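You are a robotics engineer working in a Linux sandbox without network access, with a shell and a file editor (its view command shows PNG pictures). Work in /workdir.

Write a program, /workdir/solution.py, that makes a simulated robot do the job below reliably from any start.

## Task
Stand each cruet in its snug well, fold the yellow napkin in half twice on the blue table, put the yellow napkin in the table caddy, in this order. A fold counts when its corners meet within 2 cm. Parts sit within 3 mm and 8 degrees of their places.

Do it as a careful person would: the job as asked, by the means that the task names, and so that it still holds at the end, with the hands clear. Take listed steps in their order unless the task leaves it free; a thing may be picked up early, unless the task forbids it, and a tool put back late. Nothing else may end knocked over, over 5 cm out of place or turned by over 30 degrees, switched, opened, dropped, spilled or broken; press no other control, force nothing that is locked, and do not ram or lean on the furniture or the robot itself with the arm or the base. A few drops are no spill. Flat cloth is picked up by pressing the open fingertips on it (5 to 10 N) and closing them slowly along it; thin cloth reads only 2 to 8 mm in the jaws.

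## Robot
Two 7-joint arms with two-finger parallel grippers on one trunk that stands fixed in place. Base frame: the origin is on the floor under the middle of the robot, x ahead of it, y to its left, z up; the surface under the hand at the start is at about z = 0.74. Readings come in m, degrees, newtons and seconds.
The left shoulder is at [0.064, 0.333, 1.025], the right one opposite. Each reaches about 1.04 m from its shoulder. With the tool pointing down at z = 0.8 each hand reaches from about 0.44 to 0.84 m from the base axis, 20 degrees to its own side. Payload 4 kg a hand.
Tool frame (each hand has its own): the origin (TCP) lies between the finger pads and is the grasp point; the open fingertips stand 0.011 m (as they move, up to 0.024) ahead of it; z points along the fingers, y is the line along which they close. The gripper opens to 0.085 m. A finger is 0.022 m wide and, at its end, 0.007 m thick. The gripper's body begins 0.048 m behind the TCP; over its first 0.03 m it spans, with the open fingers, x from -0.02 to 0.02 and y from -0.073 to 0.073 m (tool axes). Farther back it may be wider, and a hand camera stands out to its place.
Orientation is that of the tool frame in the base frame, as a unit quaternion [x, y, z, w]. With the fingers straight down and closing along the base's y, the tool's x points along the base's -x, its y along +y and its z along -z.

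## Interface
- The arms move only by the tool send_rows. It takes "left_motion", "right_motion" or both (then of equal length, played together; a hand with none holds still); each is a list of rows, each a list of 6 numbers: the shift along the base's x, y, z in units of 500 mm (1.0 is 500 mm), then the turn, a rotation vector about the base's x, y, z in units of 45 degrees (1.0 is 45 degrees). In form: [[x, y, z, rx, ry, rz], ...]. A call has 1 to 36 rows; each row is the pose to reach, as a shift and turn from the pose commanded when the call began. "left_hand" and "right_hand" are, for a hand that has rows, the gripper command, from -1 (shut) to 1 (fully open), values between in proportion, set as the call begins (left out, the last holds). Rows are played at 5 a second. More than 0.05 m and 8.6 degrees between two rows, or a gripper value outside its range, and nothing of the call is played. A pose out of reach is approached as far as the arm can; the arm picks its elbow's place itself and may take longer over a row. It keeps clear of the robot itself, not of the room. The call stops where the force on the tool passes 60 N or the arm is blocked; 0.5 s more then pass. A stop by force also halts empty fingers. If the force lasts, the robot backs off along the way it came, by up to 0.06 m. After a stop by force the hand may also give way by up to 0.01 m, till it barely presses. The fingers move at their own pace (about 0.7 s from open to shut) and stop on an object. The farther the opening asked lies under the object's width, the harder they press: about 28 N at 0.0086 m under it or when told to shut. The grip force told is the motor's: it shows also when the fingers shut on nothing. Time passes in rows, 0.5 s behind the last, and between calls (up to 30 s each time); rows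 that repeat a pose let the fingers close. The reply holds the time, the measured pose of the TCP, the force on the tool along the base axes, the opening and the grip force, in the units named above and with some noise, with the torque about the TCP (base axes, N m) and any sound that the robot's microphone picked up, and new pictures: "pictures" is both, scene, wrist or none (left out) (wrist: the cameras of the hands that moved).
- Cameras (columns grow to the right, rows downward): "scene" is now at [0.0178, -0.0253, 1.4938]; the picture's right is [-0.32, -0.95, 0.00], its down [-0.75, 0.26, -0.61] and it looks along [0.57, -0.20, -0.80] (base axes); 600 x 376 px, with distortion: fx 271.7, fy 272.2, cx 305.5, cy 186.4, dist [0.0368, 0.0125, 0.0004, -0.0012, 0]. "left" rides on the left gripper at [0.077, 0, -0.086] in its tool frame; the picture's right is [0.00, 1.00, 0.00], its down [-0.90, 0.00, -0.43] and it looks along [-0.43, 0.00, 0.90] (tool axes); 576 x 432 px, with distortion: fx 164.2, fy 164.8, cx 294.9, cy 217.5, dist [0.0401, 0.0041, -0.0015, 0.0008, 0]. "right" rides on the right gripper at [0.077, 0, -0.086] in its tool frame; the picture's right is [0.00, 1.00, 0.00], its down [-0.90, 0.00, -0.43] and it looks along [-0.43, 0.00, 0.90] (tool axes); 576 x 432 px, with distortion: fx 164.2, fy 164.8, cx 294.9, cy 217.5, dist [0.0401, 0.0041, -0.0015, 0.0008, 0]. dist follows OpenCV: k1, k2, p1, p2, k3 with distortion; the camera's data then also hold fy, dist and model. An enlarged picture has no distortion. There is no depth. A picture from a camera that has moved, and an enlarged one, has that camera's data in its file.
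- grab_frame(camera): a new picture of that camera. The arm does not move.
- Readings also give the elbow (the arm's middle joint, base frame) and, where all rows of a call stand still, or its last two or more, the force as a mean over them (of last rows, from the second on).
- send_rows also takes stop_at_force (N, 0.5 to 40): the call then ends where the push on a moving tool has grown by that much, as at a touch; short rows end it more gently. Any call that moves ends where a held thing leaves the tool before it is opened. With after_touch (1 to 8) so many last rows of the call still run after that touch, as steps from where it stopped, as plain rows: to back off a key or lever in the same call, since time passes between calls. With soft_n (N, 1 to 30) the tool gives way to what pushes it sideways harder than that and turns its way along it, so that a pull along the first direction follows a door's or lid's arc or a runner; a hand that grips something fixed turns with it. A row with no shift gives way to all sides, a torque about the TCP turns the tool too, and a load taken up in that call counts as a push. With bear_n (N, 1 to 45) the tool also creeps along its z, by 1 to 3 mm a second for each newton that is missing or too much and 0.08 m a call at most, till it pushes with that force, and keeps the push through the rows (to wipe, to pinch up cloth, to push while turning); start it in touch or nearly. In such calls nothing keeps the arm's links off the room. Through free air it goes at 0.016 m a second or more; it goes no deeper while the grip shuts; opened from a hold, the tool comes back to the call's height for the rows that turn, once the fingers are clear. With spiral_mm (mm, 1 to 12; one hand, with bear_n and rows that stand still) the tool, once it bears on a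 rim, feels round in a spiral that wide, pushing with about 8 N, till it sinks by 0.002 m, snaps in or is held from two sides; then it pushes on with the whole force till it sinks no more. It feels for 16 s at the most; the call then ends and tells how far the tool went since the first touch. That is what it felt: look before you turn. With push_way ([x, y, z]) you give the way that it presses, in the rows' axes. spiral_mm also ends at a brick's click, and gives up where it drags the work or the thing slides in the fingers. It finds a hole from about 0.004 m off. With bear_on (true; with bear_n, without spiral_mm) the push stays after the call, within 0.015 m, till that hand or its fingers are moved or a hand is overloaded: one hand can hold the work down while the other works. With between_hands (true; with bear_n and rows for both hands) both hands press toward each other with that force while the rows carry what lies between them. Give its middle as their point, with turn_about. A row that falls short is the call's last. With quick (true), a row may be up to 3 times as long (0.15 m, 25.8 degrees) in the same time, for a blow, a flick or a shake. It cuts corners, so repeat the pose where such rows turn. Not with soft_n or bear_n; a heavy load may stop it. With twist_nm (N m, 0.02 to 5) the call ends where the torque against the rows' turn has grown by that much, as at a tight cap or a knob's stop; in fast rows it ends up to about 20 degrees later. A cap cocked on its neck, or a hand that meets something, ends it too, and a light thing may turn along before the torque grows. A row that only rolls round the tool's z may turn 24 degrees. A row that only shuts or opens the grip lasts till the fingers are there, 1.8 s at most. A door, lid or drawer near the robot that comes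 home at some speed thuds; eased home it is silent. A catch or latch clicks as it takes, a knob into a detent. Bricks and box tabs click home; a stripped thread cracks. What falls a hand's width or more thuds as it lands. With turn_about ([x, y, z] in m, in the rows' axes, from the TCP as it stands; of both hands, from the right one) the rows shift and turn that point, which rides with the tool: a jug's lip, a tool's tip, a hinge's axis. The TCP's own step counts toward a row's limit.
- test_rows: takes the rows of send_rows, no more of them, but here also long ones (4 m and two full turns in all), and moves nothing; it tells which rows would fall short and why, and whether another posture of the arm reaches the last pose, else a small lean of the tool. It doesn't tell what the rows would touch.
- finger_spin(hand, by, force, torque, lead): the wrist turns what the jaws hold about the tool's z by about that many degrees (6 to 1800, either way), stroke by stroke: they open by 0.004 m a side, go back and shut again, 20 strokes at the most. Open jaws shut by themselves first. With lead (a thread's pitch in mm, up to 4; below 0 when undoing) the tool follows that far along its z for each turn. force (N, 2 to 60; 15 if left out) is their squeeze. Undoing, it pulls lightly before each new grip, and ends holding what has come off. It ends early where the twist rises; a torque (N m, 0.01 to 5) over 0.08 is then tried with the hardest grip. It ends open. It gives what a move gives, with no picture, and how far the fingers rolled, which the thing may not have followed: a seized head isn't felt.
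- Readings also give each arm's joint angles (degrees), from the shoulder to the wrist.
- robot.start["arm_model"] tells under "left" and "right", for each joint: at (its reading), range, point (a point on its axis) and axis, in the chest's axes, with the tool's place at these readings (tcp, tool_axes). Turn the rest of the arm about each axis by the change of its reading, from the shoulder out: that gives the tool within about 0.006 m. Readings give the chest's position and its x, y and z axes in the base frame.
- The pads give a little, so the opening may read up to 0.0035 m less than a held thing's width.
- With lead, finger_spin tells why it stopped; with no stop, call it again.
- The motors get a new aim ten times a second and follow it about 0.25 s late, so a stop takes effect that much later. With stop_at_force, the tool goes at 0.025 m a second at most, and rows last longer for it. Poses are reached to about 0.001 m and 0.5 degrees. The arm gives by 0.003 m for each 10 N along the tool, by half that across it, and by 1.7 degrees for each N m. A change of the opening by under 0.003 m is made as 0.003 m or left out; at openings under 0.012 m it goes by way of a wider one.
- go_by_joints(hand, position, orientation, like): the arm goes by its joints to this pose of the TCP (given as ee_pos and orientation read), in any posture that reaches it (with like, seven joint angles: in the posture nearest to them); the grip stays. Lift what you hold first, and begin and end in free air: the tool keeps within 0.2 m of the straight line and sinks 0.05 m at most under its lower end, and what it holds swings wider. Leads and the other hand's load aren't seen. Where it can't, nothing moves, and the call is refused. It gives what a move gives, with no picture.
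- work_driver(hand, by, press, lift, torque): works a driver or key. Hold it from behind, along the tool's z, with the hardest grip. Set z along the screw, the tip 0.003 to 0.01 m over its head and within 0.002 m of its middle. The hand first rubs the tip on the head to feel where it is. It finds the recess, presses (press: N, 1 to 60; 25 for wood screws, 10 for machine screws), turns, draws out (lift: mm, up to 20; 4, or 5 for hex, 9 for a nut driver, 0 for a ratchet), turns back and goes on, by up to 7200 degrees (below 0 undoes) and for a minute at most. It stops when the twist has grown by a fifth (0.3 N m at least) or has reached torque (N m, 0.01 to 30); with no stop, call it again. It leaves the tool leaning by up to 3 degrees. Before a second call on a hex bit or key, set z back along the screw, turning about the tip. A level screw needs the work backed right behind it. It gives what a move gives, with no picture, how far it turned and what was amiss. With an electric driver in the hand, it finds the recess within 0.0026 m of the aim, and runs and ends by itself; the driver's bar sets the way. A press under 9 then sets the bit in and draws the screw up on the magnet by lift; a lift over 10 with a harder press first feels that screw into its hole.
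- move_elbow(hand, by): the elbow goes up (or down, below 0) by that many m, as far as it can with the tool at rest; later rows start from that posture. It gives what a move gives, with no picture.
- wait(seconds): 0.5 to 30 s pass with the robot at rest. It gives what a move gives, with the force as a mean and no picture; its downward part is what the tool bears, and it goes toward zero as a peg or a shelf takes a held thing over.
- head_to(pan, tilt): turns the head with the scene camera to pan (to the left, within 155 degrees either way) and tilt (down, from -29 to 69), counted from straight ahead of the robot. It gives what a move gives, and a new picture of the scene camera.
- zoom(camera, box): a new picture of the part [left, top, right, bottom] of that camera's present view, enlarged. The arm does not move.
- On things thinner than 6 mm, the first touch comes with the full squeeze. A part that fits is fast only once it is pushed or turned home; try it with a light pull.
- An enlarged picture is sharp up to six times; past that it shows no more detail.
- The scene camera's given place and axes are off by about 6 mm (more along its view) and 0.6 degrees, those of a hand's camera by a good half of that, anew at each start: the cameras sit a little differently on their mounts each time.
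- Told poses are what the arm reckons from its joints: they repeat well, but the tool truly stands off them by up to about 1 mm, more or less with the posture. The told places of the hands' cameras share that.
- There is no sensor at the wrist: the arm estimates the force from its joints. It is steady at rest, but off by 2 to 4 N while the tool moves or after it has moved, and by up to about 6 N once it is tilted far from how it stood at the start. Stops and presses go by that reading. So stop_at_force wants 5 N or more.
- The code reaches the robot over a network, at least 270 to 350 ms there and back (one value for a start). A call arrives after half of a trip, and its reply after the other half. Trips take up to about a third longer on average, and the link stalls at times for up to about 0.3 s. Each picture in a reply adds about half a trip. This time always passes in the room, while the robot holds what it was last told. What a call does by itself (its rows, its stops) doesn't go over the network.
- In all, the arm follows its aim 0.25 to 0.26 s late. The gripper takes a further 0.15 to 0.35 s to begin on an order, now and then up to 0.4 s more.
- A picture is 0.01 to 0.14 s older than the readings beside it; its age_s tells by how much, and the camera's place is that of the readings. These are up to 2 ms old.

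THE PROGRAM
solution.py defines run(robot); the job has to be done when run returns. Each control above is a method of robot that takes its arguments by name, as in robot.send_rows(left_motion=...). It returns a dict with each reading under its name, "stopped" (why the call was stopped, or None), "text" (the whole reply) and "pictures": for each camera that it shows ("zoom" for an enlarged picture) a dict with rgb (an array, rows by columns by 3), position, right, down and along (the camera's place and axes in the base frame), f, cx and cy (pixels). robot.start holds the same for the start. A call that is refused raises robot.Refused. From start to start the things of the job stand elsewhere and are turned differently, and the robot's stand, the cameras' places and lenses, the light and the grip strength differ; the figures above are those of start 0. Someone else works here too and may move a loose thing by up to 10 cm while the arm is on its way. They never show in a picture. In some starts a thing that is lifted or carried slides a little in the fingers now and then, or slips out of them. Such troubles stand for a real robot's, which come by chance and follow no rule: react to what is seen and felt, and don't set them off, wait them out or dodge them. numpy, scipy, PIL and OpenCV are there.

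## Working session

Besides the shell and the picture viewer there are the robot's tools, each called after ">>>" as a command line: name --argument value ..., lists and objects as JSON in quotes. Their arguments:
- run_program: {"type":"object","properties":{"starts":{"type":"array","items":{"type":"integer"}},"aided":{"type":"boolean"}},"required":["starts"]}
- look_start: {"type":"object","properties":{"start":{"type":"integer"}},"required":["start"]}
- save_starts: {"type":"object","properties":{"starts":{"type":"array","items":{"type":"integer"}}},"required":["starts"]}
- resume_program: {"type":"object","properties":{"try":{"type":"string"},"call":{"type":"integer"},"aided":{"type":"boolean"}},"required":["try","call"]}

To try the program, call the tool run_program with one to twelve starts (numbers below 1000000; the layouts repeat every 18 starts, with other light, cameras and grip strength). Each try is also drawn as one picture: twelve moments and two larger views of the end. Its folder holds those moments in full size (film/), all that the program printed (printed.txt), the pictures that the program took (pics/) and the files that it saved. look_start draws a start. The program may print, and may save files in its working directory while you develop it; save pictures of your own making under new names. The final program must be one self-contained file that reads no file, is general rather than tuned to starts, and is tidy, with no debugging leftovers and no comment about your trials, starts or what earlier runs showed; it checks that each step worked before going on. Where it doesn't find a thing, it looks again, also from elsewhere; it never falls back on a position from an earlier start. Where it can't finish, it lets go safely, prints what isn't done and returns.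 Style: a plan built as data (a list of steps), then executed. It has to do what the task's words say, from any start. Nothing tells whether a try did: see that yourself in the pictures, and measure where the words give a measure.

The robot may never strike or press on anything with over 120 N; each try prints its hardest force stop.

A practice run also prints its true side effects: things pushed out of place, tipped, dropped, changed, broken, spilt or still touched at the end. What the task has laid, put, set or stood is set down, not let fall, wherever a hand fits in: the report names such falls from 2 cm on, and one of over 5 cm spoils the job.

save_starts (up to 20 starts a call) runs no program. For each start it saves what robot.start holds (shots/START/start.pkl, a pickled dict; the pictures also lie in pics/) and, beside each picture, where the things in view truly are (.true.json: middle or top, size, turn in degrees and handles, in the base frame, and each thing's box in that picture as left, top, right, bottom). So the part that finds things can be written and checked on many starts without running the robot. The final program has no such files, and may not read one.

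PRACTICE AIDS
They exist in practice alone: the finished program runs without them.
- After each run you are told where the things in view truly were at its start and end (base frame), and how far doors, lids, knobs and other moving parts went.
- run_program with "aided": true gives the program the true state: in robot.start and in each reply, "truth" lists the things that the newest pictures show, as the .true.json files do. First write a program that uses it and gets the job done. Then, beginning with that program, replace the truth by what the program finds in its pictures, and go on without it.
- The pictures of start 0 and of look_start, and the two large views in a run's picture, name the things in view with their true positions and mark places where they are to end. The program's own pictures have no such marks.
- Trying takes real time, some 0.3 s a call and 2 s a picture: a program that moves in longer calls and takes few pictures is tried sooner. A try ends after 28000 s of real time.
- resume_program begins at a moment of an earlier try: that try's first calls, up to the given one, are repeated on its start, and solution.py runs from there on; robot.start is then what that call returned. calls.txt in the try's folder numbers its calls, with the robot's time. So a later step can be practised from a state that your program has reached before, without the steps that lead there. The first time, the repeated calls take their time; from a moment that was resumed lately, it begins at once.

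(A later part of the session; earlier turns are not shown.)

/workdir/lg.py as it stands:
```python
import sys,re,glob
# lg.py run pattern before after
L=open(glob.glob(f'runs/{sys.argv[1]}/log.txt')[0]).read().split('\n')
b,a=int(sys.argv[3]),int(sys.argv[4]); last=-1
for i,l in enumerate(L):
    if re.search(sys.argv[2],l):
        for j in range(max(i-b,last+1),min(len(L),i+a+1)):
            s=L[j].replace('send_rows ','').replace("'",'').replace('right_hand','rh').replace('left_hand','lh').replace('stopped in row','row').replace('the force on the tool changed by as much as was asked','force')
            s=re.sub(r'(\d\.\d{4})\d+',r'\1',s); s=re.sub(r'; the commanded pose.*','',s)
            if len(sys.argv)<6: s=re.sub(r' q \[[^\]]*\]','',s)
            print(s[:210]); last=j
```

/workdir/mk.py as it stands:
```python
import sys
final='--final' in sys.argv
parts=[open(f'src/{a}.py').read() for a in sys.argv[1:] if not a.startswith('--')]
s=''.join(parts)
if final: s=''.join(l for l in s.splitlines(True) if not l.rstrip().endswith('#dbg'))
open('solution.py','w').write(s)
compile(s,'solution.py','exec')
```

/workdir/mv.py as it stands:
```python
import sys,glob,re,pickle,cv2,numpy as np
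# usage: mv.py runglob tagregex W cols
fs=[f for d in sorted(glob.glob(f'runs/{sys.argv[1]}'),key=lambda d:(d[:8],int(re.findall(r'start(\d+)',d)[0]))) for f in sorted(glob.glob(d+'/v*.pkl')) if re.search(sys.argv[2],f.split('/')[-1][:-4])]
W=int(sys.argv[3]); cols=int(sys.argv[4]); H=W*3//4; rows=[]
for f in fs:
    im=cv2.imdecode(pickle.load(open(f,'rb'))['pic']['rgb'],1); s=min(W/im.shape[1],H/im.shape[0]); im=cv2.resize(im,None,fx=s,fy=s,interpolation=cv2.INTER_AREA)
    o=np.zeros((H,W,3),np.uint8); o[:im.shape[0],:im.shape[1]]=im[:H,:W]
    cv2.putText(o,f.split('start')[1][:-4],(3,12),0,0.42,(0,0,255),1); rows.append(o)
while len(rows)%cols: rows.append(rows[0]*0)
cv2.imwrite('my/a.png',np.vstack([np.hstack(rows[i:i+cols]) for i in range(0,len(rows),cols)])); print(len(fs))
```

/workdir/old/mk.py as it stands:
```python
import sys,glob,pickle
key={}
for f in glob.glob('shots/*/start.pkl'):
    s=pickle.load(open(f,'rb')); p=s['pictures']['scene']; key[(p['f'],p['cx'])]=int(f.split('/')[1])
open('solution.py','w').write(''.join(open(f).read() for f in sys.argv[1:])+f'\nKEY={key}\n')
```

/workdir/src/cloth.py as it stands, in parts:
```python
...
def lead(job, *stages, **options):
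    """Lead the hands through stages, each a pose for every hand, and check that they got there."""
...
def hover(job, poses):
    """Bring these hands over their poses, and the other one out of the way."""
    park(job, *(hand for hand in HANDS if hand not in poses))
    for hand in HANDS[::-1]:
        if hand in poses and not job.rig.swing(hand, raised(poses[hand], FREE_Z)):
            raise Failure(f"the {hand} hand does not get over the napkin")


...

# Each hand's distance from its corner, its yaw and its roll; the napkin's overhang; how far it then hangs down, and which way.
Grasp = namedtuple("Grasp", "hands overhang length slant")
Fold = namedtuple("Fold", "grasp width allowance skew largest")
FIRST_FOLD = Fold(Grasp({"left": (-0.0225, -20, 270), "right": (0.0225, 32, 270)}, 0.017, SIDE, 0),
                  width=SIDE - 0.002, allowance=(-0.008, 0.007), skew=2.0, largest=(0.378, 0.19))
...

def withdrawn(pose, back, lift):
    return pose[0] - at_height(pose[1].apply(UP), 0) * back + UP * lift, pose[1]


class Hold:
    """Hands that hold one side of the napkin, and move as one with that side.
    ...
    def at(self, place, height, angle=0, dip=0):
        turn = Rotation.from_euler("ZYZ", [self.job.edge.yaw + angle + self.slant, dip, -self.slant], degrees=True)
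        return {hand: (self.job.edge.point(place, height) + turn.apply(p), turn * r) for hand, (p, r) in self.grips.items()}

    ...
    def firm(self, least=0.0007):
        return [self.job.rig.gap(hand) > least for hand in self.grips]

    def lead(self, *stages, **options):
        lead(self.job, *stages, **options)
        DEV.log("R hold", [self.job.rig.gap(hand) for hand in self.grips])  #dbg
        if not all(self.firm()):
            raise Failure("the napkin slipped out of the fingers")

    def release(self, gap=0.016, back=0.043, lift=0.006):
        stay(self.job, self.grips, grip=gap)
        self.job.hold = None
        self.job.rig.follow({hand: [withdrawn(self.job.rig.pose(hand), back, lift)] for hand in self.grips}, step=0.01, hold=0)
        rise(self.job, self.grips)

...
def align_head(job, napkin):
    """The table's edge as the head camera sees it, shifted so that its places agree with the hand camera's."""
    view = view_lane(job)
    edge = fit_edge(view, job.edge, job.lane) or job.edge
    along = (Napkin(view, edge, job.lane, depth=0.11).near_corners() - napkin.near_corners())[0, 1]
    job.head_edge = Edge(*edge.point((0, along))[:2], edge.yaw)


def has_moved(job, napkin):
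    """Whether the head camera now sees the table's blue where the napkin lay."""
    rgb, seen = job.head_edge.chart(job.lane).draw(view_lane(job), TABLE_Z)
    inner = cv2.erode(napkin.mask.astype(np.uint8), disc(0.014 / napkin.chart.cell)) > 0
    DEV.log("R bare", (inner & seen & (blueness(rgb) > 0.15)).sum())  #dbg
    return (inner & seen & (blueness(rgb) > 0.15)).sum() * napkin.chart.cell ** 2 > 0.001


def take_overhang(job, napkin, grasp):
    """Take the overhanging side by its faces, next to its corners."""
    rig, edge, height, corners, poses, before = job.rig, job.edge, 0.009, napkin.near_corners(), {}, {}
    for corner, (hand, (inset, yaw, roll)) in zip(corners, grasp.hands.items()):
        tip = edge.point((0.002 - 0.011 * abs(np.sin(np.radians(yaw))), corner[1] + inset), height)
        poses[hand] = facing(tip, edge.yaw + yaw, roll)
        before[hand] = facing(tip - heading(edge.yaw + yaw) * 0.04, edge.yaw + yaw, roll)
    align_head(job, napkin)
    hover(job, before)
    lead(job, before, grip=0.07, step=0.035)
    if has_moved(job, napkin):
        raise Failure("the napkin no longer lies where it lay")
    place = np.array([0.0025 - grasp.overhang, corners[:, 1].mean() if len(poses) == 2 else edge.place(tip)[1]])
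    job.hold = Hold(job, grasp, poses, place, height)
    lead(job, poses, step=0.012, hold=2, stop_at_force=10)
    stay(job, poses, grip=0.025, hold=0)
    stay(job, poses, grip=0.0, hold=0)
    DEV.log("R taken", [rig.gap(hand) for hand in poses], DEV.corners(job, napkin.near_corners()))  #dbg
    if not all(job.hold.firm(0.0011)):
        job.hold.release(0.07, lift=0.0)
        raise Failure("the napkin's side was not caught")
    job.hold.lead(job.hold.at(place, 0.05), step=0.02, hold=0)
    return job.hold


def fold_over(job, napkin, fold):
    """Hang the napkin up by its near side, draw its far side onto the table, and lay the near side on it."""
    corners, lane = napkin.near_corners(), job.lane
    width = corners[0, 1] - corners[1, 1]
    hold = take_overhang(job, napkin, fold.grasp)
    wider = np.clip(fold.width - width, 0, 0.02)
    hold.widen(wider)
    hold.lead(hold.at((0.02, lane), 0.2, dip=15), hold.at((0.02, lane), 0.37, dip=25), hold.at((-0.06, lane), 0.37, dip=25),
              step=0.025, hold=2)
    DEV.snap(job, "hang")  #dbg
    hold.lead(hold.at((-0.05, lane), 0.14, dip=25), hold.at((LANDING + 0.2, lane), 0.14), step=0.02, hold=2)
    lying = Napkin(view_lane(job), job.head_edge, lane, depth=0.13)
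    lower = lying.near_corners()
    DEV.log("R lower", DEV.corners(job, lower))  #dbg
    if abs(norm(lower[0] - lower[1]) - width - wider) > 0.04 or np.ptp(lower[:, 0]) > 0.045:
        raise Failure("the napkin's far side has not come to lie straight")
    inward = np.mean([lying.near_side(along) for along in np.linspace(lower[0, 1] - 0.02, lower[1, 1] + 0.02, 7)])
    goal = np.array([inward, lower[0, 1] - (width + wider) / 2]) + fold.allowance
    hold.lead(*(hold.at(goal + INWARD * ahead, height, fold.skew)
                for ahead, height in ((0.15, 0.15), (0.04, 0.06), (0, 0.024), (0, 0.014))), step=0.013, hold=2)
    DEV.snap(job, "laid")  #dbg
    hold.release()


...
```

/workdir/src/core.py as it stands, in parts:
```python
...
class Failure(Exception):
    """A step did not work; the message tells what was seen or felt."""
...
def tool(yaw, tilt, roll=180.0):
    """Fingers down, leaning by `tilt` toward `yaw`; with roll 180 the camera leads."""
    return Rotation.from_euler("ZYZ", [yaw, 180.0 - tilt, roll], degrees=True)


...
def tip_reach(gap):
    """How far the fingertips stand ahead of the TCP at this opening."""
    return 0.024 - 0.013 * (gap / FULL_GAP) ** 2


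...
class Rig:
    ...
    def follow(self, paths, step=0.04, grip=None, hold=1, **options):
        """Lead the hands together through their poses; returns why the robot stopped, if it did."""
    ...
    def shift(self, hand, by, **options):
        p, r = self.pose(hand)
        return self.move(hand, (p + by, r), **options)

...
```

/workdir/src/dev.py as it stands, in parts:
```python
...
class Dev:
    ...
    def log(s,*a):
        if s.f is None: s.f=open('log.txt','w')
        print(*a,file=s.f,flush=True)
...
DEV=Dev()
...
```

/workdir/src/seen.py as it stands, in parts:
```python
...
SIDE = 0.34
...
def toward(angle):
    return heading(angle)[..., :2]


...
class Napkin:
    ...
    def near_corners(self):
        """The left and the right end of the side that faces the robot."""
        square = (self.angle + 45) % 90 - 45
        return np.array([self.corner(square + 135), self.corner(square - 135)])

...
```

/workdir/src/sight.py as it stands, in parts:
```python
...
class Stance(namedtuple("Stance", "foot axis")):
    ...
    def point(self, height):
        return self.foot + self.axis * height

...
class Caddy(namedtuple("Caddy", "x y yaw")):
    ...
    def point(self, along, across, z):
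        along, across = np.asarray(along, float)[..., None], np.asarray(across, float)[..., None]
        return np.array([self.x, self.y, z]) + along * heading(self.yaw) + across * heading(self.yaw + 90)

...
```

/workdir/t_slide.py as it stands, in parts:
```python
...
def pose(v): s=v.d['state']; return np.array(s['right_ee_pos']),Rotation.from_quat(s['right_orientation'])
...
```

```bash
cd /workdir; for s in 328 364 346; do echo "== $s"; grep "^R" runs/036_start$s/log.txt | grep -v "R tips\|R bare" | sed -n '/R fold/,$p' | cut -c1-200 | head -14; done; for s in 363 375 345 357 339; do echo "== $s"; grep "^R" runs/036_start$s/log.txt | grep -v "R tips\|R bare" | tail -22 | grep "R edge\|R taken\|R laid\|R option\|R hold" | tail -11 | cut -c1-200 | grep -v "R hold"; done; python mv.py "036_start3[26][48]" "f2H.*(hang|H)$" 400 4
```

```text
== 328
R fold [355, 170] c1-c0 [7, -3, 1] c2-c3 [-4, -4, 1]
R edge [[18, -222], [13, -350]] [[18, -202], [12, -370]] true [[349, -183, 1], [346, -189, 2], [17, -203, 2], [21, -207, 1]]
R edge [[-15, -214], [-18, -340]] [[-15, -194], [-21, -360]] true [[314, -168, 1], [312, -175, 2], [-20, -196, -3], [-16, -199, -3]]
R taken [0.01, 0.0019] [[-15, -194], [-21, -360]] true [[314, -168, 1], [312, -175, 2], [-11, -197, 10], [-6, -200, 7]]
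R hold [0.01, 0.0019]
R hold [0.0097, 0.0019]
R hang [[-34, -314, -6], [-13, -185, 47], [-54, -199, 367], [-82, -378, 250]]
R hold [0.01, 0.0019]
R lower [[33, -201], [49, -442]] true [[-15, -355, 1], [39, -206, 1], [242, -199, 140], [191, -342, 17]]
R FAIL fold the napkin in half again the napkin's far side has not come to lie straight
R edge [[38, -214], [37, -346]] [[38, -194], [32, -366]] true [[401, -346, 1], [348, -193, 1], [36, -196, 4], [156, -369, 1]]
R edge [[-9, -206], [-27, -335]] [[-6, -186], [-32, -355]] true [[344, -347, 1], [315, -199, 1], [-16, -187, -9], [99, -364, 1]]
R edge [[9, -214], [20, -349]] [[7, -194], [17, -369]] true [[382, -326, 1], [340, -176, 1], [5, -196, 2], [148, -357, 1]]
R edge [[-14, -211], [-24, -343]] [[-12, -191], [-28, -363]] true [[350, -331, 1], [308, -184, 1], [-23, -193, -10], [107, -362, 1]]
== 364
R fold [353, 169] c1-c0 [7, -4, 1] c2-c3 [-1, -5, 1]
R edge [[19, -222], [12, -346]] [[20, -202], [10, -366]] true [[353, -185, 1], [349, -192, 2], [19, -201, 2], [24, -202, 1]]
R edge [[-16, -217], [-19, -341]] [[-15, -197], [-23, -361]] true [[316, -167, 1], [311, -174, 2], [-21, -196, -2], [-16, -197, -4]]
R taken [0.0016, 0.002] [[-15, -197], [-23, -361]] true [[316, -167, 1], [311, -174, 2], [-15, -200, 14], [-1, -195, 7]]
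R hold [0.0016, 0.002]
R hold [0.0016, 0.002]
R hang [[-38, -308, -7], [-51, -200, 45], [-54, -204, 372], [-66, -376, 244]]
R hold [0.0016, 0.002]
R lower [[49, -186], [47, -426]] true [[-11, -332, 1], [52, -186, 1], [238, -203, 145], [194, -330, 10]]
R FAIL fold the napkin in half again the napkin's far side has not come to lie straight
R edge [[38, -223], [34, -350]] [[36, -203], [27, -370]] true [[387, -347, 1], [363, -201, 1], [30, -203, 9], [136, -348, 1]]
R edge [[-14, -204], [-23, -335]] [[-13, -184], [-30, -355]] true [[350, -356, 1], [318, -200, 1], [-20, -185, 0], [80, -338, 1]]
R taken [0.0016, 0.002] [[-13, -184], [-30, -355]] true [[349, -355, 1], [314, -198, 1], [-13, -193, -3], [80, -338, 1]]
R hold [0.0016, 0.002]
== 346
R fold [350, 171] c1-c0 [8, -4, 1] c2-c3 [1, -3, 0]
R edge [[19, -223], [13, -348]] [[19, -203], [11, -368]] true [[350, -181, 1], [345, -191, 2], [16, -205, 1], [19, -204, 1]]
R edge [[-17, -218], [-20, -342]] [[-18, -198], [-25, -362]] true [[313, -165, 1], [308, -176, 2], [-23, -199, -2], [-18, -198, -5]]
R taken [0.0024, 0.0021] [[-18, -198], [-25, -362]] true [[313, -165, 1], [308, -176, 2], [-18, -200, 22], [-8, -202, 13]]
R hold [0.0024, 0.0021]
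R hold [0.0024, 0.0021]
R hang [[-52, -181, 41], [-22, -179, 48], [-54, -201, 380], [-49, -202, 368]]
R hold [0.0024, 0.0021]
R lower [[42, -178], [44, -345]] true [[39, -177, 1], [51, -179, 1], [236, -202, 151], [246, -204, 142]]
R hold [0.0024, 0.0021]
R laid [[26, -181, 1], [39, -182, 1], [33, -179, 25], [43, -181, 17]]
R fold [187, 180] c1-c0 [13, -1, -1] c2-c3 [-8, 4, 9] c3-c0 [10, 0, 1] spread 16
R edge [[15, -186], [17, -303]] [[14, -166], [13, -323]] true [[15, -174, 2], [28, -175, 1], [17, -170, 12], [25, -174, 3]]
R edge [[-24, -145], [-22, -256]] [[-25, -125], [-28, -276]] true [[-24, -131, 1], [-12, -132, 0], [-22, -126, 12], [-14, -131, 3]]
== 363
R laid [[22, -309, 2], [37, -306, 1], [24, -302, 22], [28, -303, 7]]
R edge [[22, -313], [17, -441]] [[20, -293], [13, -461]] true [[19, -309, 2], [35, -306, 1], [23, -299, 4], [30, -295, 1]]
R edge [[-26, -270], [-24, -392]] [[-28, -250], [-30, -412]] true [[-29, -265, 1], [-13, -262, 1], [-26, -255, 3], [-17, -251, -3]]
R taken [0.0032] [[-28, -250], [-30, -412]] true [[-20, -265, 24], [-8, -262, 11], [-18, -254, 24], [-14, -250, 17]]
R option (12, 0, 0, 20, 0.046, 0)
R laid [[183, -24, 45], [187, -30, 17], [184, -13, 48], [184, -7, 40]]
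== 375
R laid [[15, -214, 2], [30, -211, 1], [23, -214, 25], [30, -216, 17]]
R edge [[-1, -211], [-4, -332]] [[2, -191], [-7, -352]] true [[-6, -198, 2], [9, -195, 1], [-3, -194, 7], [1, -191, 1]]
R edge [[-24, -150], [-24, -273]] [[-24, -130], [-28, -293]] true [[-31, -139, 1], [-16, -135, 1], [-28, -134, 6], [-24, -131, 0]]
R taken [0.0032] [[-24, -130], [-28, -293]] true [[-20, -138, 25], [-11, -136, 12], [-16, -134, 28], [-16, -129, 22]]
R option (82, 0, 0, 20, 0.046, np.float64(0.002))
R laid [[120, 5, 47], [129, 3, 20], [114, 10, 50], [109, 10, 46]]
== 345
R laid [[29, -340, 1], [40, -341, 1], [31, -340, 20], [37, -342, 14]]
R edge [[11, -343], [7, -472]] [[11, -323], [5, -492]] true [[12, -328, 1], [24, -330, 1], [13, -326, 4], [18, -328, 2]]
R edge [[-24, -271], [-26, -402]] [[-24, -251], [-29, -422]] true [[-25, -255, -4], [-13, -257, -1], [-24, -254, 0], [-19, -255, -1]]
R taken [0.0032] [[-24, -251], [-29, -422]] true [[-20, -255, 17], [-9, -257, 9], [-17, -253, 23], [-15, -255, 16]]
R option (12, 0, 0, 20, 0.046, 0)
R laid [[181, -11, 41], [186, -12, 28], [185, -11, 46], [185, -11, 39]]
== 357
R laid [[32, -206, 1], [42, -209, 1], [36, -204, 23], [40, -215, 18]]
R edge [[24, -212], [19, -343]] [[23, -192], [18, -363]] true [[22, -199, 1], [32, -203, 1], [24, -196, 4], [26, -199, 2]]
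R edge [[-24, -140], [-26, -271]] [[-24, -120], [-29, -291]] true [[-27, -126, -7], [-17, -130, -6], [-27, -122, 1], [-25, -125, -1]]
R taken [0.0032] [[-24, -120], [-29, -291]] true [[-21, -122, 21], [-6, -143, -2], [-18, -123, 30], [-18, -123, 26]]
R option (-96, 0, 0, 20, 0.101, np.float64(0.001))
R laid [[295, 147, 43], [272, 137, 9], [289, 143, 52], [290, 143, 49]]
== 339
R laid [[34, -218, 1], [44, -221, 1], [36, -218, 20], [39, -223, 17]]
R edge [[28, -234], [24, -364]] [[28, -214], [24, -384]] true [[29, -215, 1], [41, -219, 1], [31, -214, 7], [32, -217, 2]]
R edge [[-24, -151], [-22, -281]] [[-24, -131], [-23, -301]] true [[-26, -135, -4], [-15, -139, -2], [-25, -134, 3], [-23, -136, -2]]
R taken [0.0032] [[-24, -131], [-23, -301]] true [[-20, -138, 23], [-9, -141, 17], [-15, -136, 31], [-14, -139, 29]]
R option (-96, 0, 0, 32, 0.09, 0)
R laid [[288, 143, 46], [289, 136, 36], [283, 127, 55], [285, 132, 51]]
21
```

View /workdir/my/a.png

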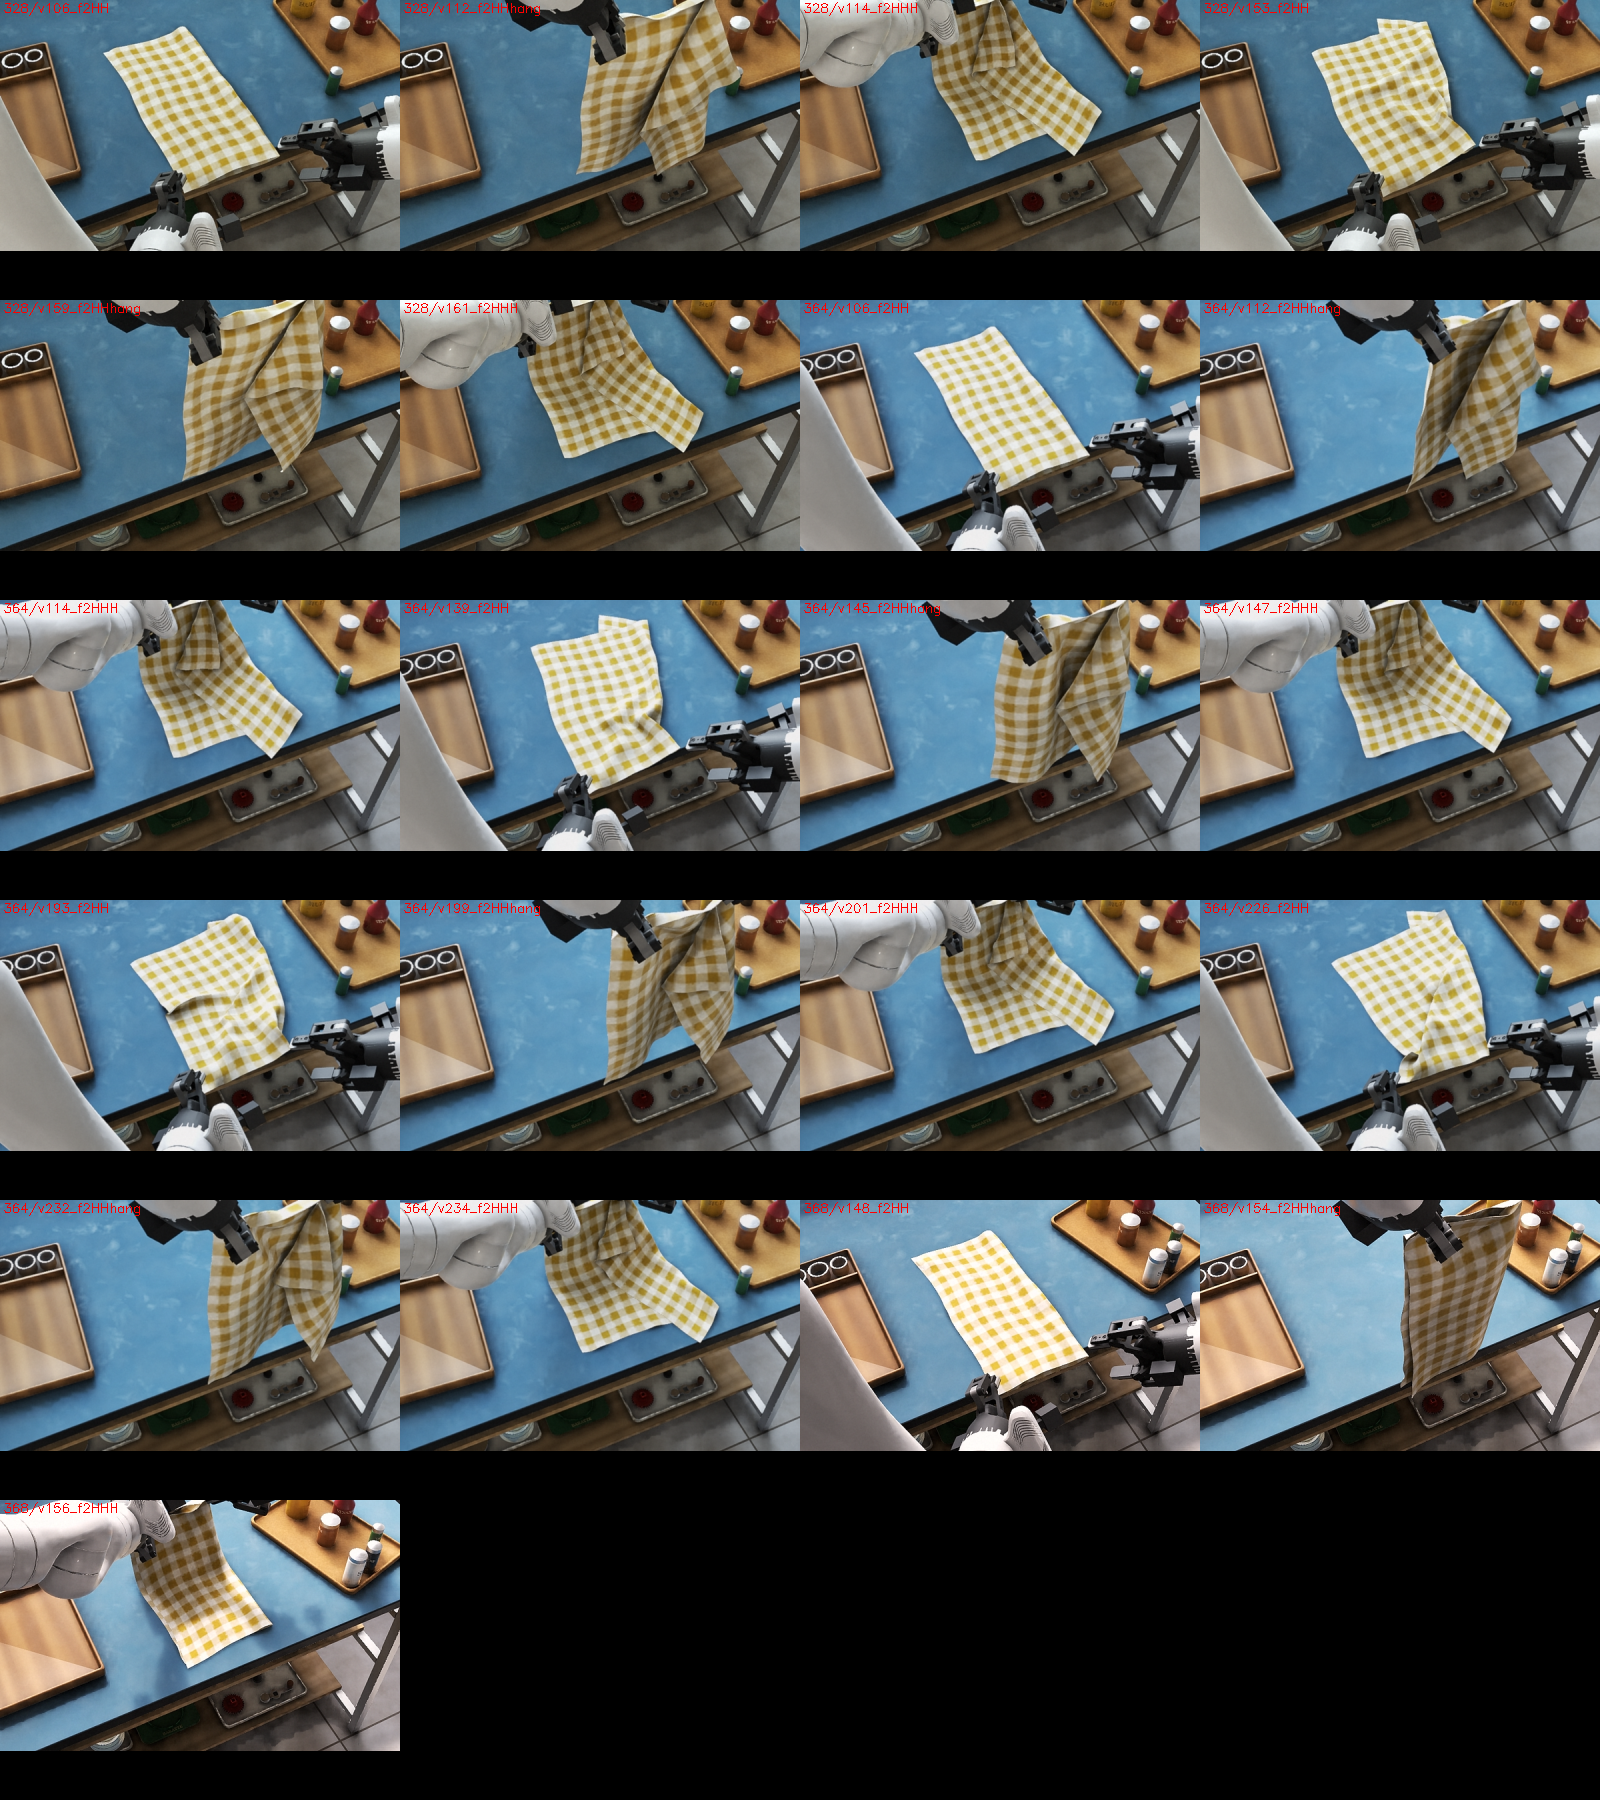

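```bash
cd /workdir && for d in runs/036_* runs/035_*; do echo -n "${d:5} "; grep "^R taken\|^R hold" $d/log.txt | sed 's/\] \[\[.*/]/; s/R taken/T/; s/R hold//; s/0\.00//g' | uniq | tr -d '\n' | cut -c1-170; echo; done; python lg.py 036_start328 "R taken .0.01" 8 0 | head -12
```

```text
036_start327 T [15, 15] [15, 15]T [15, 19] [15, 19]T [33] [33]

036_start328 T [16, 16] [16, 16]T [0.01, 19] [0.01, 19] [97, 19] [0.01, 19]T [16, 19] [16, 19]

036_start332 T [16, 0.0]T [16, 2] [16, 2] [16, 16]T [2, 2] [2, 2]T [32] [32]

036_start339 T [17, 17] [17, 17]T [21, 21] [21, 21] [17, 21]T [32] [32]

036_start345 T [15, 15] [15, 15]T [2, 2] [2, 2]T [32] [32]

036_start346 T [18, 18] [18, 18]T [24, 21] [24, 21]T [32] [32]

036_start350 T [16, 0.0]T [16, 16] [16, 16]T [21, 21] [21, 21]T [31] [31]

036_start357 T [15, 15] [15, 15]T [2, 2] [2, 2] [15, 2]T [32] [32]

036_start363 T [16, 16] [16, 16]T [19, 19] [19, 19]T [32] [32]

036_start364 T [16, 16] [16, 16]T [16, 2] [16, 2]T [16, 2] [16, 2]T [16, 2] [16, 2]T [16, 2] [16, 2]

036_start368 T [16, 08]T [16, 16] [16, 16]T [21, 21] [21, 21]T [31] [31] [36]

036_start375 T [16, 16] [16, 16]T [2, 2] [2, 2]T [32] [28]

035_start1 T [16, 16] [16, 16]T [19, 19] [19, 19]T [32] [29] [32]

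035_start13 T [15, 15] [15, 15]T [21, 21] [21, 21]T [33] [27] [33]

035_start15 T [18, 18] [18, 18]T [21, 21] [21, 21]T [35] [35]T [32] [32]T [35] [32]T [35] [35]

035_start16 T [16, 16] [16, 16]T [2, 2] [2, 2]T [36] [36]

035_start219 T [16, 16] [16, 16]T [2, 2] [2, 2]T [32] [32]

035_start224 T [16, 0.0]T [16, 16] [16, 16]T [16, 19] [16, 19]T [32] [32] [35]

035_start29 T [16, 16] [16, 16]T [19, 19] [19, 19]T [4] [36] [4]

035_start3 T [15, 15] [15, 15]T [2, 2] [2, 2]T [36] [32] [36]

035_start31 T [16, 16] [16, 16]T [19, 19] [19, 19]T [32] [29] [32]

035_start4 T [17, 17] [17, 17]T [2, 23] [2, 2]T [33] [33]

035_start7 T [16, 16] [16, 16]T [21, 21] [21, 21]T [37] [32] [37]

035_start8 T [16, 08] [16, 08] [16, 03]

103 go_by_joints t 289.9 {hand: right} right [0.3918, -0.3798, 0.93] F [2.4, 2.7, -1.5] gap 0.0853 
104 go_by_joints t 298.2 {hand: left} left [0.388, -0.1843, 0.93] F [0.8, 2.0, 0.8] gap 0.0157 
105 t 300.3 {lh: 0.6470, rh: 0.6470} left [0.3884, -0.1829, 0.7624] F [-0.4, 1.7, -0.8] gap 0.0699 right [0.3923, -0.3797, 0.7623] F [2.3, 2.4, -1.4] gap 0.0699 
106 zoom scene f2HH
R bare 0
107 t 303.8 {stop_at_force: 10} left [0.4211, -0.2069, 0.7639] F [-0.9, 2.3, -0.6] gap 0.0699 right [0.4198, -0.3521, 0.7626] F [1.5, 1.7, -0.1] gap 0.0699 
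108 t 305.8 {lh: -0.4117, rh: -0.4117} left [0.421, -0.2068, 0.7639] F [0.6, 0.9, -2.1] gap 0.0257 right [0.4202, -0.351, 0.7627] F [1.8, 1.7, -0.6] gap 0.0251 
109 t 307.4 {lh: -1.0, rh: -1.0} left [0.4211, -0.2069, 0.7641] F [0.1, 0.4, 0.6] gap 0.01 right [0.4202, -0.3509, 0.7627] F [1.9, 1.9, -0.5] gap 0.0019 
R taken [0.01, 0.0019] [[-15, -194], [-21, -360]] true [[314, -168, 1], [312, -175, 2], [-11, -197, 10], [-6, -200, 7]]
```

```bash
cd /workdir && cp src/cloth.py src/cloth_v3.py && python - <<'E'
s=open('src/cloth.py').read()
def rep(a,b,n=1):
    global s
    assert s.count(a)>=1,a
    s=s.replace(a,b)
rep('''# Each hand's distance from its corner, its yaw and its roll; the napkin's overhang; how far it then hangs down, and which way.''',
'''# Each hand's distance from its corner and its yaw; the napkin's overhang; how far it then hangs down, and in which way.''')
a=s.index('FIRST_FOLD = Fold('); b=s.index('def withdrawn')
s=s[:a]+'''FIRST_FOLD = Fold(Grasp({"left": (-0.0225, -20), "right": (0.0225, 32)}, 0.019, SIDE, 0),
                  width=SIDE - 0.002, allowance=(-0.009, 0.007), skew=3.0, largest=(0.378, 0.19))
SECOND_FOLD = Fold(Grasp({"left": (-0.03, -35), "right": (0.0225, 45)}, 0.025, SIDE, 0),
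                   width=0.0, allowance=(-0.017, -0.002), skew=0.0, largest=(0.205, 0.195))
CORNER_GRASP = Grasp({"left": (-0.042, -18)}, 0.031, 0.205, -35)


def facing(tip, yaw, gap):
    """The pose in which the fingers stand one above the other, and the lower one ends at `tip`."""
    turn = tool(yaw, 55, 270)
    return tip - turn.apply([0, gap / 2, tip_reach(gap)]), turn


'''+s[b:]
rep('''[self.job.rig.gap(hand) > least for hand in self.grips]''','''[least < self.job.rig.gap(hand) < 0.009 for hand in self.grips]''')
a=s.index('def take_overhang'); b=s.index('def fold_over')
s=s[:a]+'''def take_overhang(job, napkin, grasp):
    """Take the overhanging side by its faces, next to its corners.

    The lower fingers lift it from below and then stand still while the jaws shut, so that the layers do not shift.
    """
    rig, edge, corners, height = job.rig, job.edge, napkin.near_corners(), 0.009
    places = {hand: np.array([0.002 - 0.011 * abs(np.sin(np.radians(yaw))), corner[1] + inset])
              for corner, (hand, (inset, yaw)) in zip(corners, grasp.hands.items())}

    def fingers(back, height, gap=0.06):
        return {hand: facing(edge.point(places[hand] - toward(yaw) * back, height), edge.yaw + yaw, gap)
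                for hand, (_, yaw) in grasp.hands.items()}

    align_head(job, napkin)
    hover(job, fingers(0.052, -0.028))
    lead(job, fingers(0.052, -0.028), grip=0.06, step=0.035)
    if has_moved(job, napkin):
        raise Failure("the napkin no longer lies where it lay")
    place = np.array([0.0025 - grasp.overhang, corners[:, 1].mean() if len(places) == 2 else places["left"][1]])
    job.hold = Hold(job, grasp, fingers(0, height, 0), place, height)
    lead(job, fingers(0.0075, -0.028), step=0.012, stop_at_force=10)
    lead(job, fingers(0.0075, 0.002), fingers(0, height), step=0.008)
    for gap in (0.04, 0.02, 0.0):
        rig.follow({hand: [rig.pose(hand), pose] for hand, pose in fingers(0, height, gap).items()}, grip=gap, hold=0 if gap else 3)
    DEV.log("R taken", [rig.gap(hand) for hand in places], DEV.corners(job, napkin.near_corners()))  #dbg
    if not all(job.hold.firm(0.0011)):
        job.hold.release(0.04, lift=0.0)
        raise Failure("the napkin's side was not caught")
    job.hold.lead(job.hold.at(place, 0.05), step=0.02, hold=0)
    return job.hold


'''+s[b:]
open('src/cloth.py','w').write(s)
E
python mk.py core dev sight seen cruets cloth main x11 && echo ok; grep -n "def park" -A12 src/cruets.py
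```

```text
ok
50:def park(job, *hands):
51-    for hand in hands:
52-        if not job.rig.arrived(hand, PARKED[hand], 0.03):
53-            job.rig.swing(hand, PARKED[hand])
54-
55-
56-def view_table(job):
57-    """The head camera's picture of the whole table, with both arms out of the way."""
58-    park(job, *HANDS)
59-    DEV.tag = "table"  #dbg
60-    return job.rig.look("scene", at_height(job.table.mean(0), TABLE_Z), 0.6)
61-
62-
```

>>> run_program --starts '[327,328,332,339]' --aided true

```text
start 327: the program ran to its end; ended at 549 s after 208 calls; force stops 0; side effects: none; picture: runs/037_start327/film.png
truly, at the start (base frame, m): table caddy middle [0.658, -0.035, 0.753], turned 12.0 degrees; oil cruet middle [0.68, -0.675, 0.798], turned -97.0 degrees; vinegar cruet middle [0.659, -0.766, 0.793], turned -76.0 degrees; mustard cruet middle [0.6, -0.666, 0.776], turned -97.0 degrees; salt cruet middle [0.505, -0.65, 0.782], turned -77.0 degrees; pepper cruet middle [0.628, -0.608, 0.773], turned 49.0 degrees; herb cruet middle [0.511, -0.736, 0.776], turned -97.0 degrees; yellow napkin middle [0.602, -0.414, 0.749], its own corners [[0.707, -0.247, 0.741], [0.565, -0.273, 0.741], [0.477, -0.578, 0.741], [0.65, -0.547, 0.741]], 47% lying open; blue table top [0.763, -0.36, 0.74], turned -90.0 degrees; table caddy top [0.665, -0.068, 0.747], turned 12.0 degrees; cork tray middle [0.596, -0.706, 0.747], turned -97.0 degrees
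truly, at the end (base frame, m): table caddy middle [0.658, -0.035, 0.753], turned 12.0 degrees; oil cruet middle [0.68, -0.675, 0.798], turned -97.0 degrees; vinegar cruet middle [0.659, -0.766, 0.793], turned -76.0 degrees; mustard cruet middle [0.6, -0.666, 0.776], turned -97.0 degrees; salt cruet middle [0.505, -0.65, 0.782], turned -77.0 degrees; pepper cruet middle [0.628, -0.608, 0.773], turned 49.0 degrees; herb cruet middle [0.511, -0.736, 0.776], turned -97.0 degrees; yellow napkin middle [0.656, -0.066, 0.75], its own corners [[0.562, -0.006, 0.749], [0.566, -0.012, 0.748], [0.562, -0.001, 0.75], [0.559, -0.008, 0.749]], 28% lying open; blue table top [0.763, -0.36, 0.74], turned -90.0 degrees; table caddy top [0.665, -0.068, 0.747], turned 12.0 degrees
truly, parts that move: radio tuning knob turns from 0 (shut) to 270 (open) degrees: 0 at the start, 0 to 0 on the way, 0 at the end
fold [354, 170] c1-c0 [3, -3, 1] c2-c3 [-7, -4, 0]
fold [188, 180] c1-c0 [2, -11, -1] c2-c3 [2, 9, 1] c3-c0 [-9, -4, 0] spread 18
put the napkin in the caddy: the napkin does not come to lie at the table's edge
fold [181, 175] c1-c0 [4, -6, -1] c2-c3 [3, 7, 1] c3-c0 [-3, -2, 0] spread 12
Done: the cruets stand in their wells and the folded napkin lies in the caddy.

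start 328: the program ran to its end; ended at 468 s after 167 calls; force stops 0; side effects: none; picture: runs/037_start328/film.png
truly, at the start (base frame, m): table caddy middle [0.666, 0.079, 0.753], turned -94.0 degrees; oil cruet middle [0.708, -0.57, 0.798], turned -90.0 degrees; vinegar cruet middle [0.616, -0.654, 0.793], turned -71.0 degrees; mustard cruet middle [0.601, -0.578, 0.776], turned 17.0 degrees; salt cruet middle [0.775, -0.702, 0.776], turned -100.0 degrees; pepper cruet middle [0.7, -0.647, 0.779], turned -110.0 degrees; herb cruet middle [0.506, -0.512, 0.77], turned 63.0 degrees; yellow napkin middle [0.591, -0.334, 0.749], its own corners [[0.703, -0.172, 0.741], [0.56, -0.191, 0.741], [0.459, -0.492, 0.741], [0.631, -0.468, 0.741]], 47% lying open; blue table top [0.813, -0.26, 0.74], turned -90.0 degrees; table caddy top [0.633, 0.081, 0.747], turned -94.0 degrees
truly, at the end (base frame, m): table caddy middle [0.666, 0.079, 0.753], turned -94.0 degrees; oil cruet middle [0.708, -0.57, 0.798], turned -90.0 degrees; vinegar cruet middle [0.616, -0.654, 0.793], turned -71.0 degrees; mustard cruet middle [0.601, -0.578, 0.776], turned 17.0 degrees; salt cruet middle [0.775, -0.702, 0.776], turned -100.0 degrees; pepper cruet middle [0.7, -0.647, 0.779], turned -110.0 degrees; herb cruet middle [0.506, -0.512, 0.77], turned 63.0 degrees; yellow napkin middle [0.623, 0.089, 0.75], its own corners [[0.549, 0.171, 0.749], [0.551, 0.165, 0.748], [0.55, 0.175, 0.751], [0.545, 0.17, 0.749]], 28% lying open; blue table top [0.813, -0.26, 0.74], turned -90.0 degrees; table caddy top [0.633, 0.081, 0.747], turned -94.0 degrees
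fold [356, 172] c1-c0 [4, -3, 1] c2-c3 [-6, -2, 1]
fold [188, 182] c1-c0 [4, -8, -1] c2-c3 [1, 6, 1] c3-c0 [-6, -2, 0] spread 15
fold [179, 176] c1-c0 [2, -6, -1] c2-c3 [5, 5, 2] c3-c0 [-4, -1, 0] spread 10
Done: the cruets stand in their wells and the folded napkin lies in the caddy.

start 332: the program ran to its end; ended at 556 s after 192 calls; force stops 0; side effects: none; picture: runs/037_start332/film.png
truly, at the start (base frame, m): table caddy middle [0.663, 0.056, 0.753], turned -89.0 degrees; oil cruet middle [0.712, -0.573, 0.798], turned -18.0 degrees; vinegar cruet middle [0.655, -0.641, 0.793], turned -103.0 degrees; mustard cruet middle [0.616, -0.579, 0.776], turned 133.0 degrees; salt cruet middle [0.51, -0.562, 0.782], turned -61.0 degrees; pepper cruet middle [0.521, -0.606, 0.779], turned -160.0 degrees; herb cruet middle [0.562, -0.647, 0.776], turned -74.0 degrees; yellow napkin middle [0.64, -0.369, 0.753], its own corners [[0.714, -0.186, 0.741], [0.578, -0.238, 0.741], [0.584, -0.543, 0.747], [0.73, -0.485, 0.755]], 43% lying open; blue table top [0.813, -0.26, 0.74], turned -90.0 degrees; table caddy top [0.629, 0.055, 0.747], turned -89.0 degrees; cork tray middle [0.628, -0.587, 0.747], turned -74.0 degrees
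truly, at the end (base frame, m): table caddy middle [0.663, 0.056, 0.753], turned -89.0 degrees; oil cruet middle [0.712, -0.573, 0.798], turned -18.0 degrees; vinegar cruet middle [0.655, -0.641, 0.793], turned -103.0 degrees; mustard cruet middle [0.616, -0.579, 0.776], turned 133.0 degrees; salt cruet middle [0.51, -0.562, 0.782], turned -61.0 degrees; pepper cruet middle [0.521, -0.606, 0.779], turned -160.0 degrees; herb cruet middle [0.562, -0.647, 0.776], turned -74.0 degrees; yellow napkin middle [0.625, 0.059, 0.75], its own corners [[0.547, 0.138, 0.748], [0.547, 0.131, 0.748], [0.542, 0.137, 0.748], [0.538, 0.13, 0.748]], 27% lying open; blue table top [0.813, -0.26, 0.74], turned -90.0 degrees; table caddy top [0.629, 0.055, 0.747], turned -89.0 degrees
fold [357, 171] c1-c0 [1, 0, 1] c2-c3 [-12, 0, 0]
fold [183, 182] c1-c0 [2, -8, 0] c2-c3 [0, 10, 0] c3-c0 [-12, -10, 0] spread 16
fold [179, 177] c1-c0 [0, -7, 0] c2-c3 [4, 7, 0] c3-c0 [-9, -8, 0] spread 12
Done: the cruets stand in their wells and the folded napkin lies in the caddy.

start 339: the program ran to its end; ended at 479 s after 170 calls; force stops 0; side effects: none; picture: runs/037_start339/film.png
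truly, at the start (base frame, m): table caddy middle [0.616, 0.079, 0.753], turned 82.0 degrees; oil cruet middle [0.708, -0.57, 0.798], turned -90.0 degrees; vinegar cruet middle [0.723, -0.654, 0.793], turned -103.0 degrees; mustard cruet middle [0.628, -0.57, 0.776], turned -90.0 degrees; salt cruet middle [0.628, -0.65, 0.782], turned -90.0 degrees; pepper cruet middle [0.582, -0.668, 0.779], turned -164.0 degrees; herb cruet middle [0.729, -0.512, 0.77], turned -23.0 degrees; yellow napkin middle [0.652, -0.314, 0.749], its own corners [[0.757, -0.147, 0.741], [0.614, -0.173, 0.741], [0.527, -0.478, 0.741], [0.699, -0.447, 0.741]], 47% lying open; blue table top [0.813, -0.26, 0.74], turned -90.0 degrees; table caddy top [0.649, 0.075, 0.747], turned 82.0 degrees; cork tray middle [0.628, -0.61, 0.747], turned -90.0 degrees
truly, at the end (base frame, m): table caddy middle [0.616, 0.079, 0.753], turned 82.0 degrees; oil cruet middle [0.708, -0.57, 0.798], turned -90.0 degrees; vinegar cruet middle [0.723, -0.654, 0.793], turned -103.0 degrees; mustard cruet middle [0.628, -0.57, 0.776], turned -90.0 degrees; salt cruet middle [0.628, -0.65, 0.782], turned -90.0 degrees; pepper cruet middle [0.582, -0.668, 0.779], turned -164.0 degrees; herb cruet middle [0.729, -0.512, 0.77], turned -23.0 degrees; yellow napkin middle [0.644, 0.067, 0.752], its own corners [[0.553, 0.005, 0.748], [0.561, 0.007, 0.748], [0.55, 0.006, 0.75], [0.55, 0.005, 0.749]], 27% lying open; blue table top [0.813, -0.26, 0.74], turned -90.0 degrees; table caddy top [0.649, 0.075, 0.747], turned 82.0 degrees
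truly, parts that move: radio tuning knob turns from 0 (shut) to 270 (open) degrees: 0 at the start, 0 to 0 on the way, 0 at the end; radio volume knob turns from 0 (shut) to 270 (open) degrees: 0 at the start, 0 to 0 on the way, 0 at the end
fold [355, 171] c1-c0 [8, -4, 1] c2-c3 [-2, -4, 1]
fold [189, 183] c1-c0 [5, -9, -1] c2-c3 [-1, 2, 1] c3-c0 [-4, 2, 1] spread 17
fold [186, 177] c1-c0 [8, 2, 0] c2-c3 [0, 1, 1] c3-c0 [-3, 0, 1] spread 11
Done: the cruets stand in their wells and the folded napkin lies in the caddy.
```

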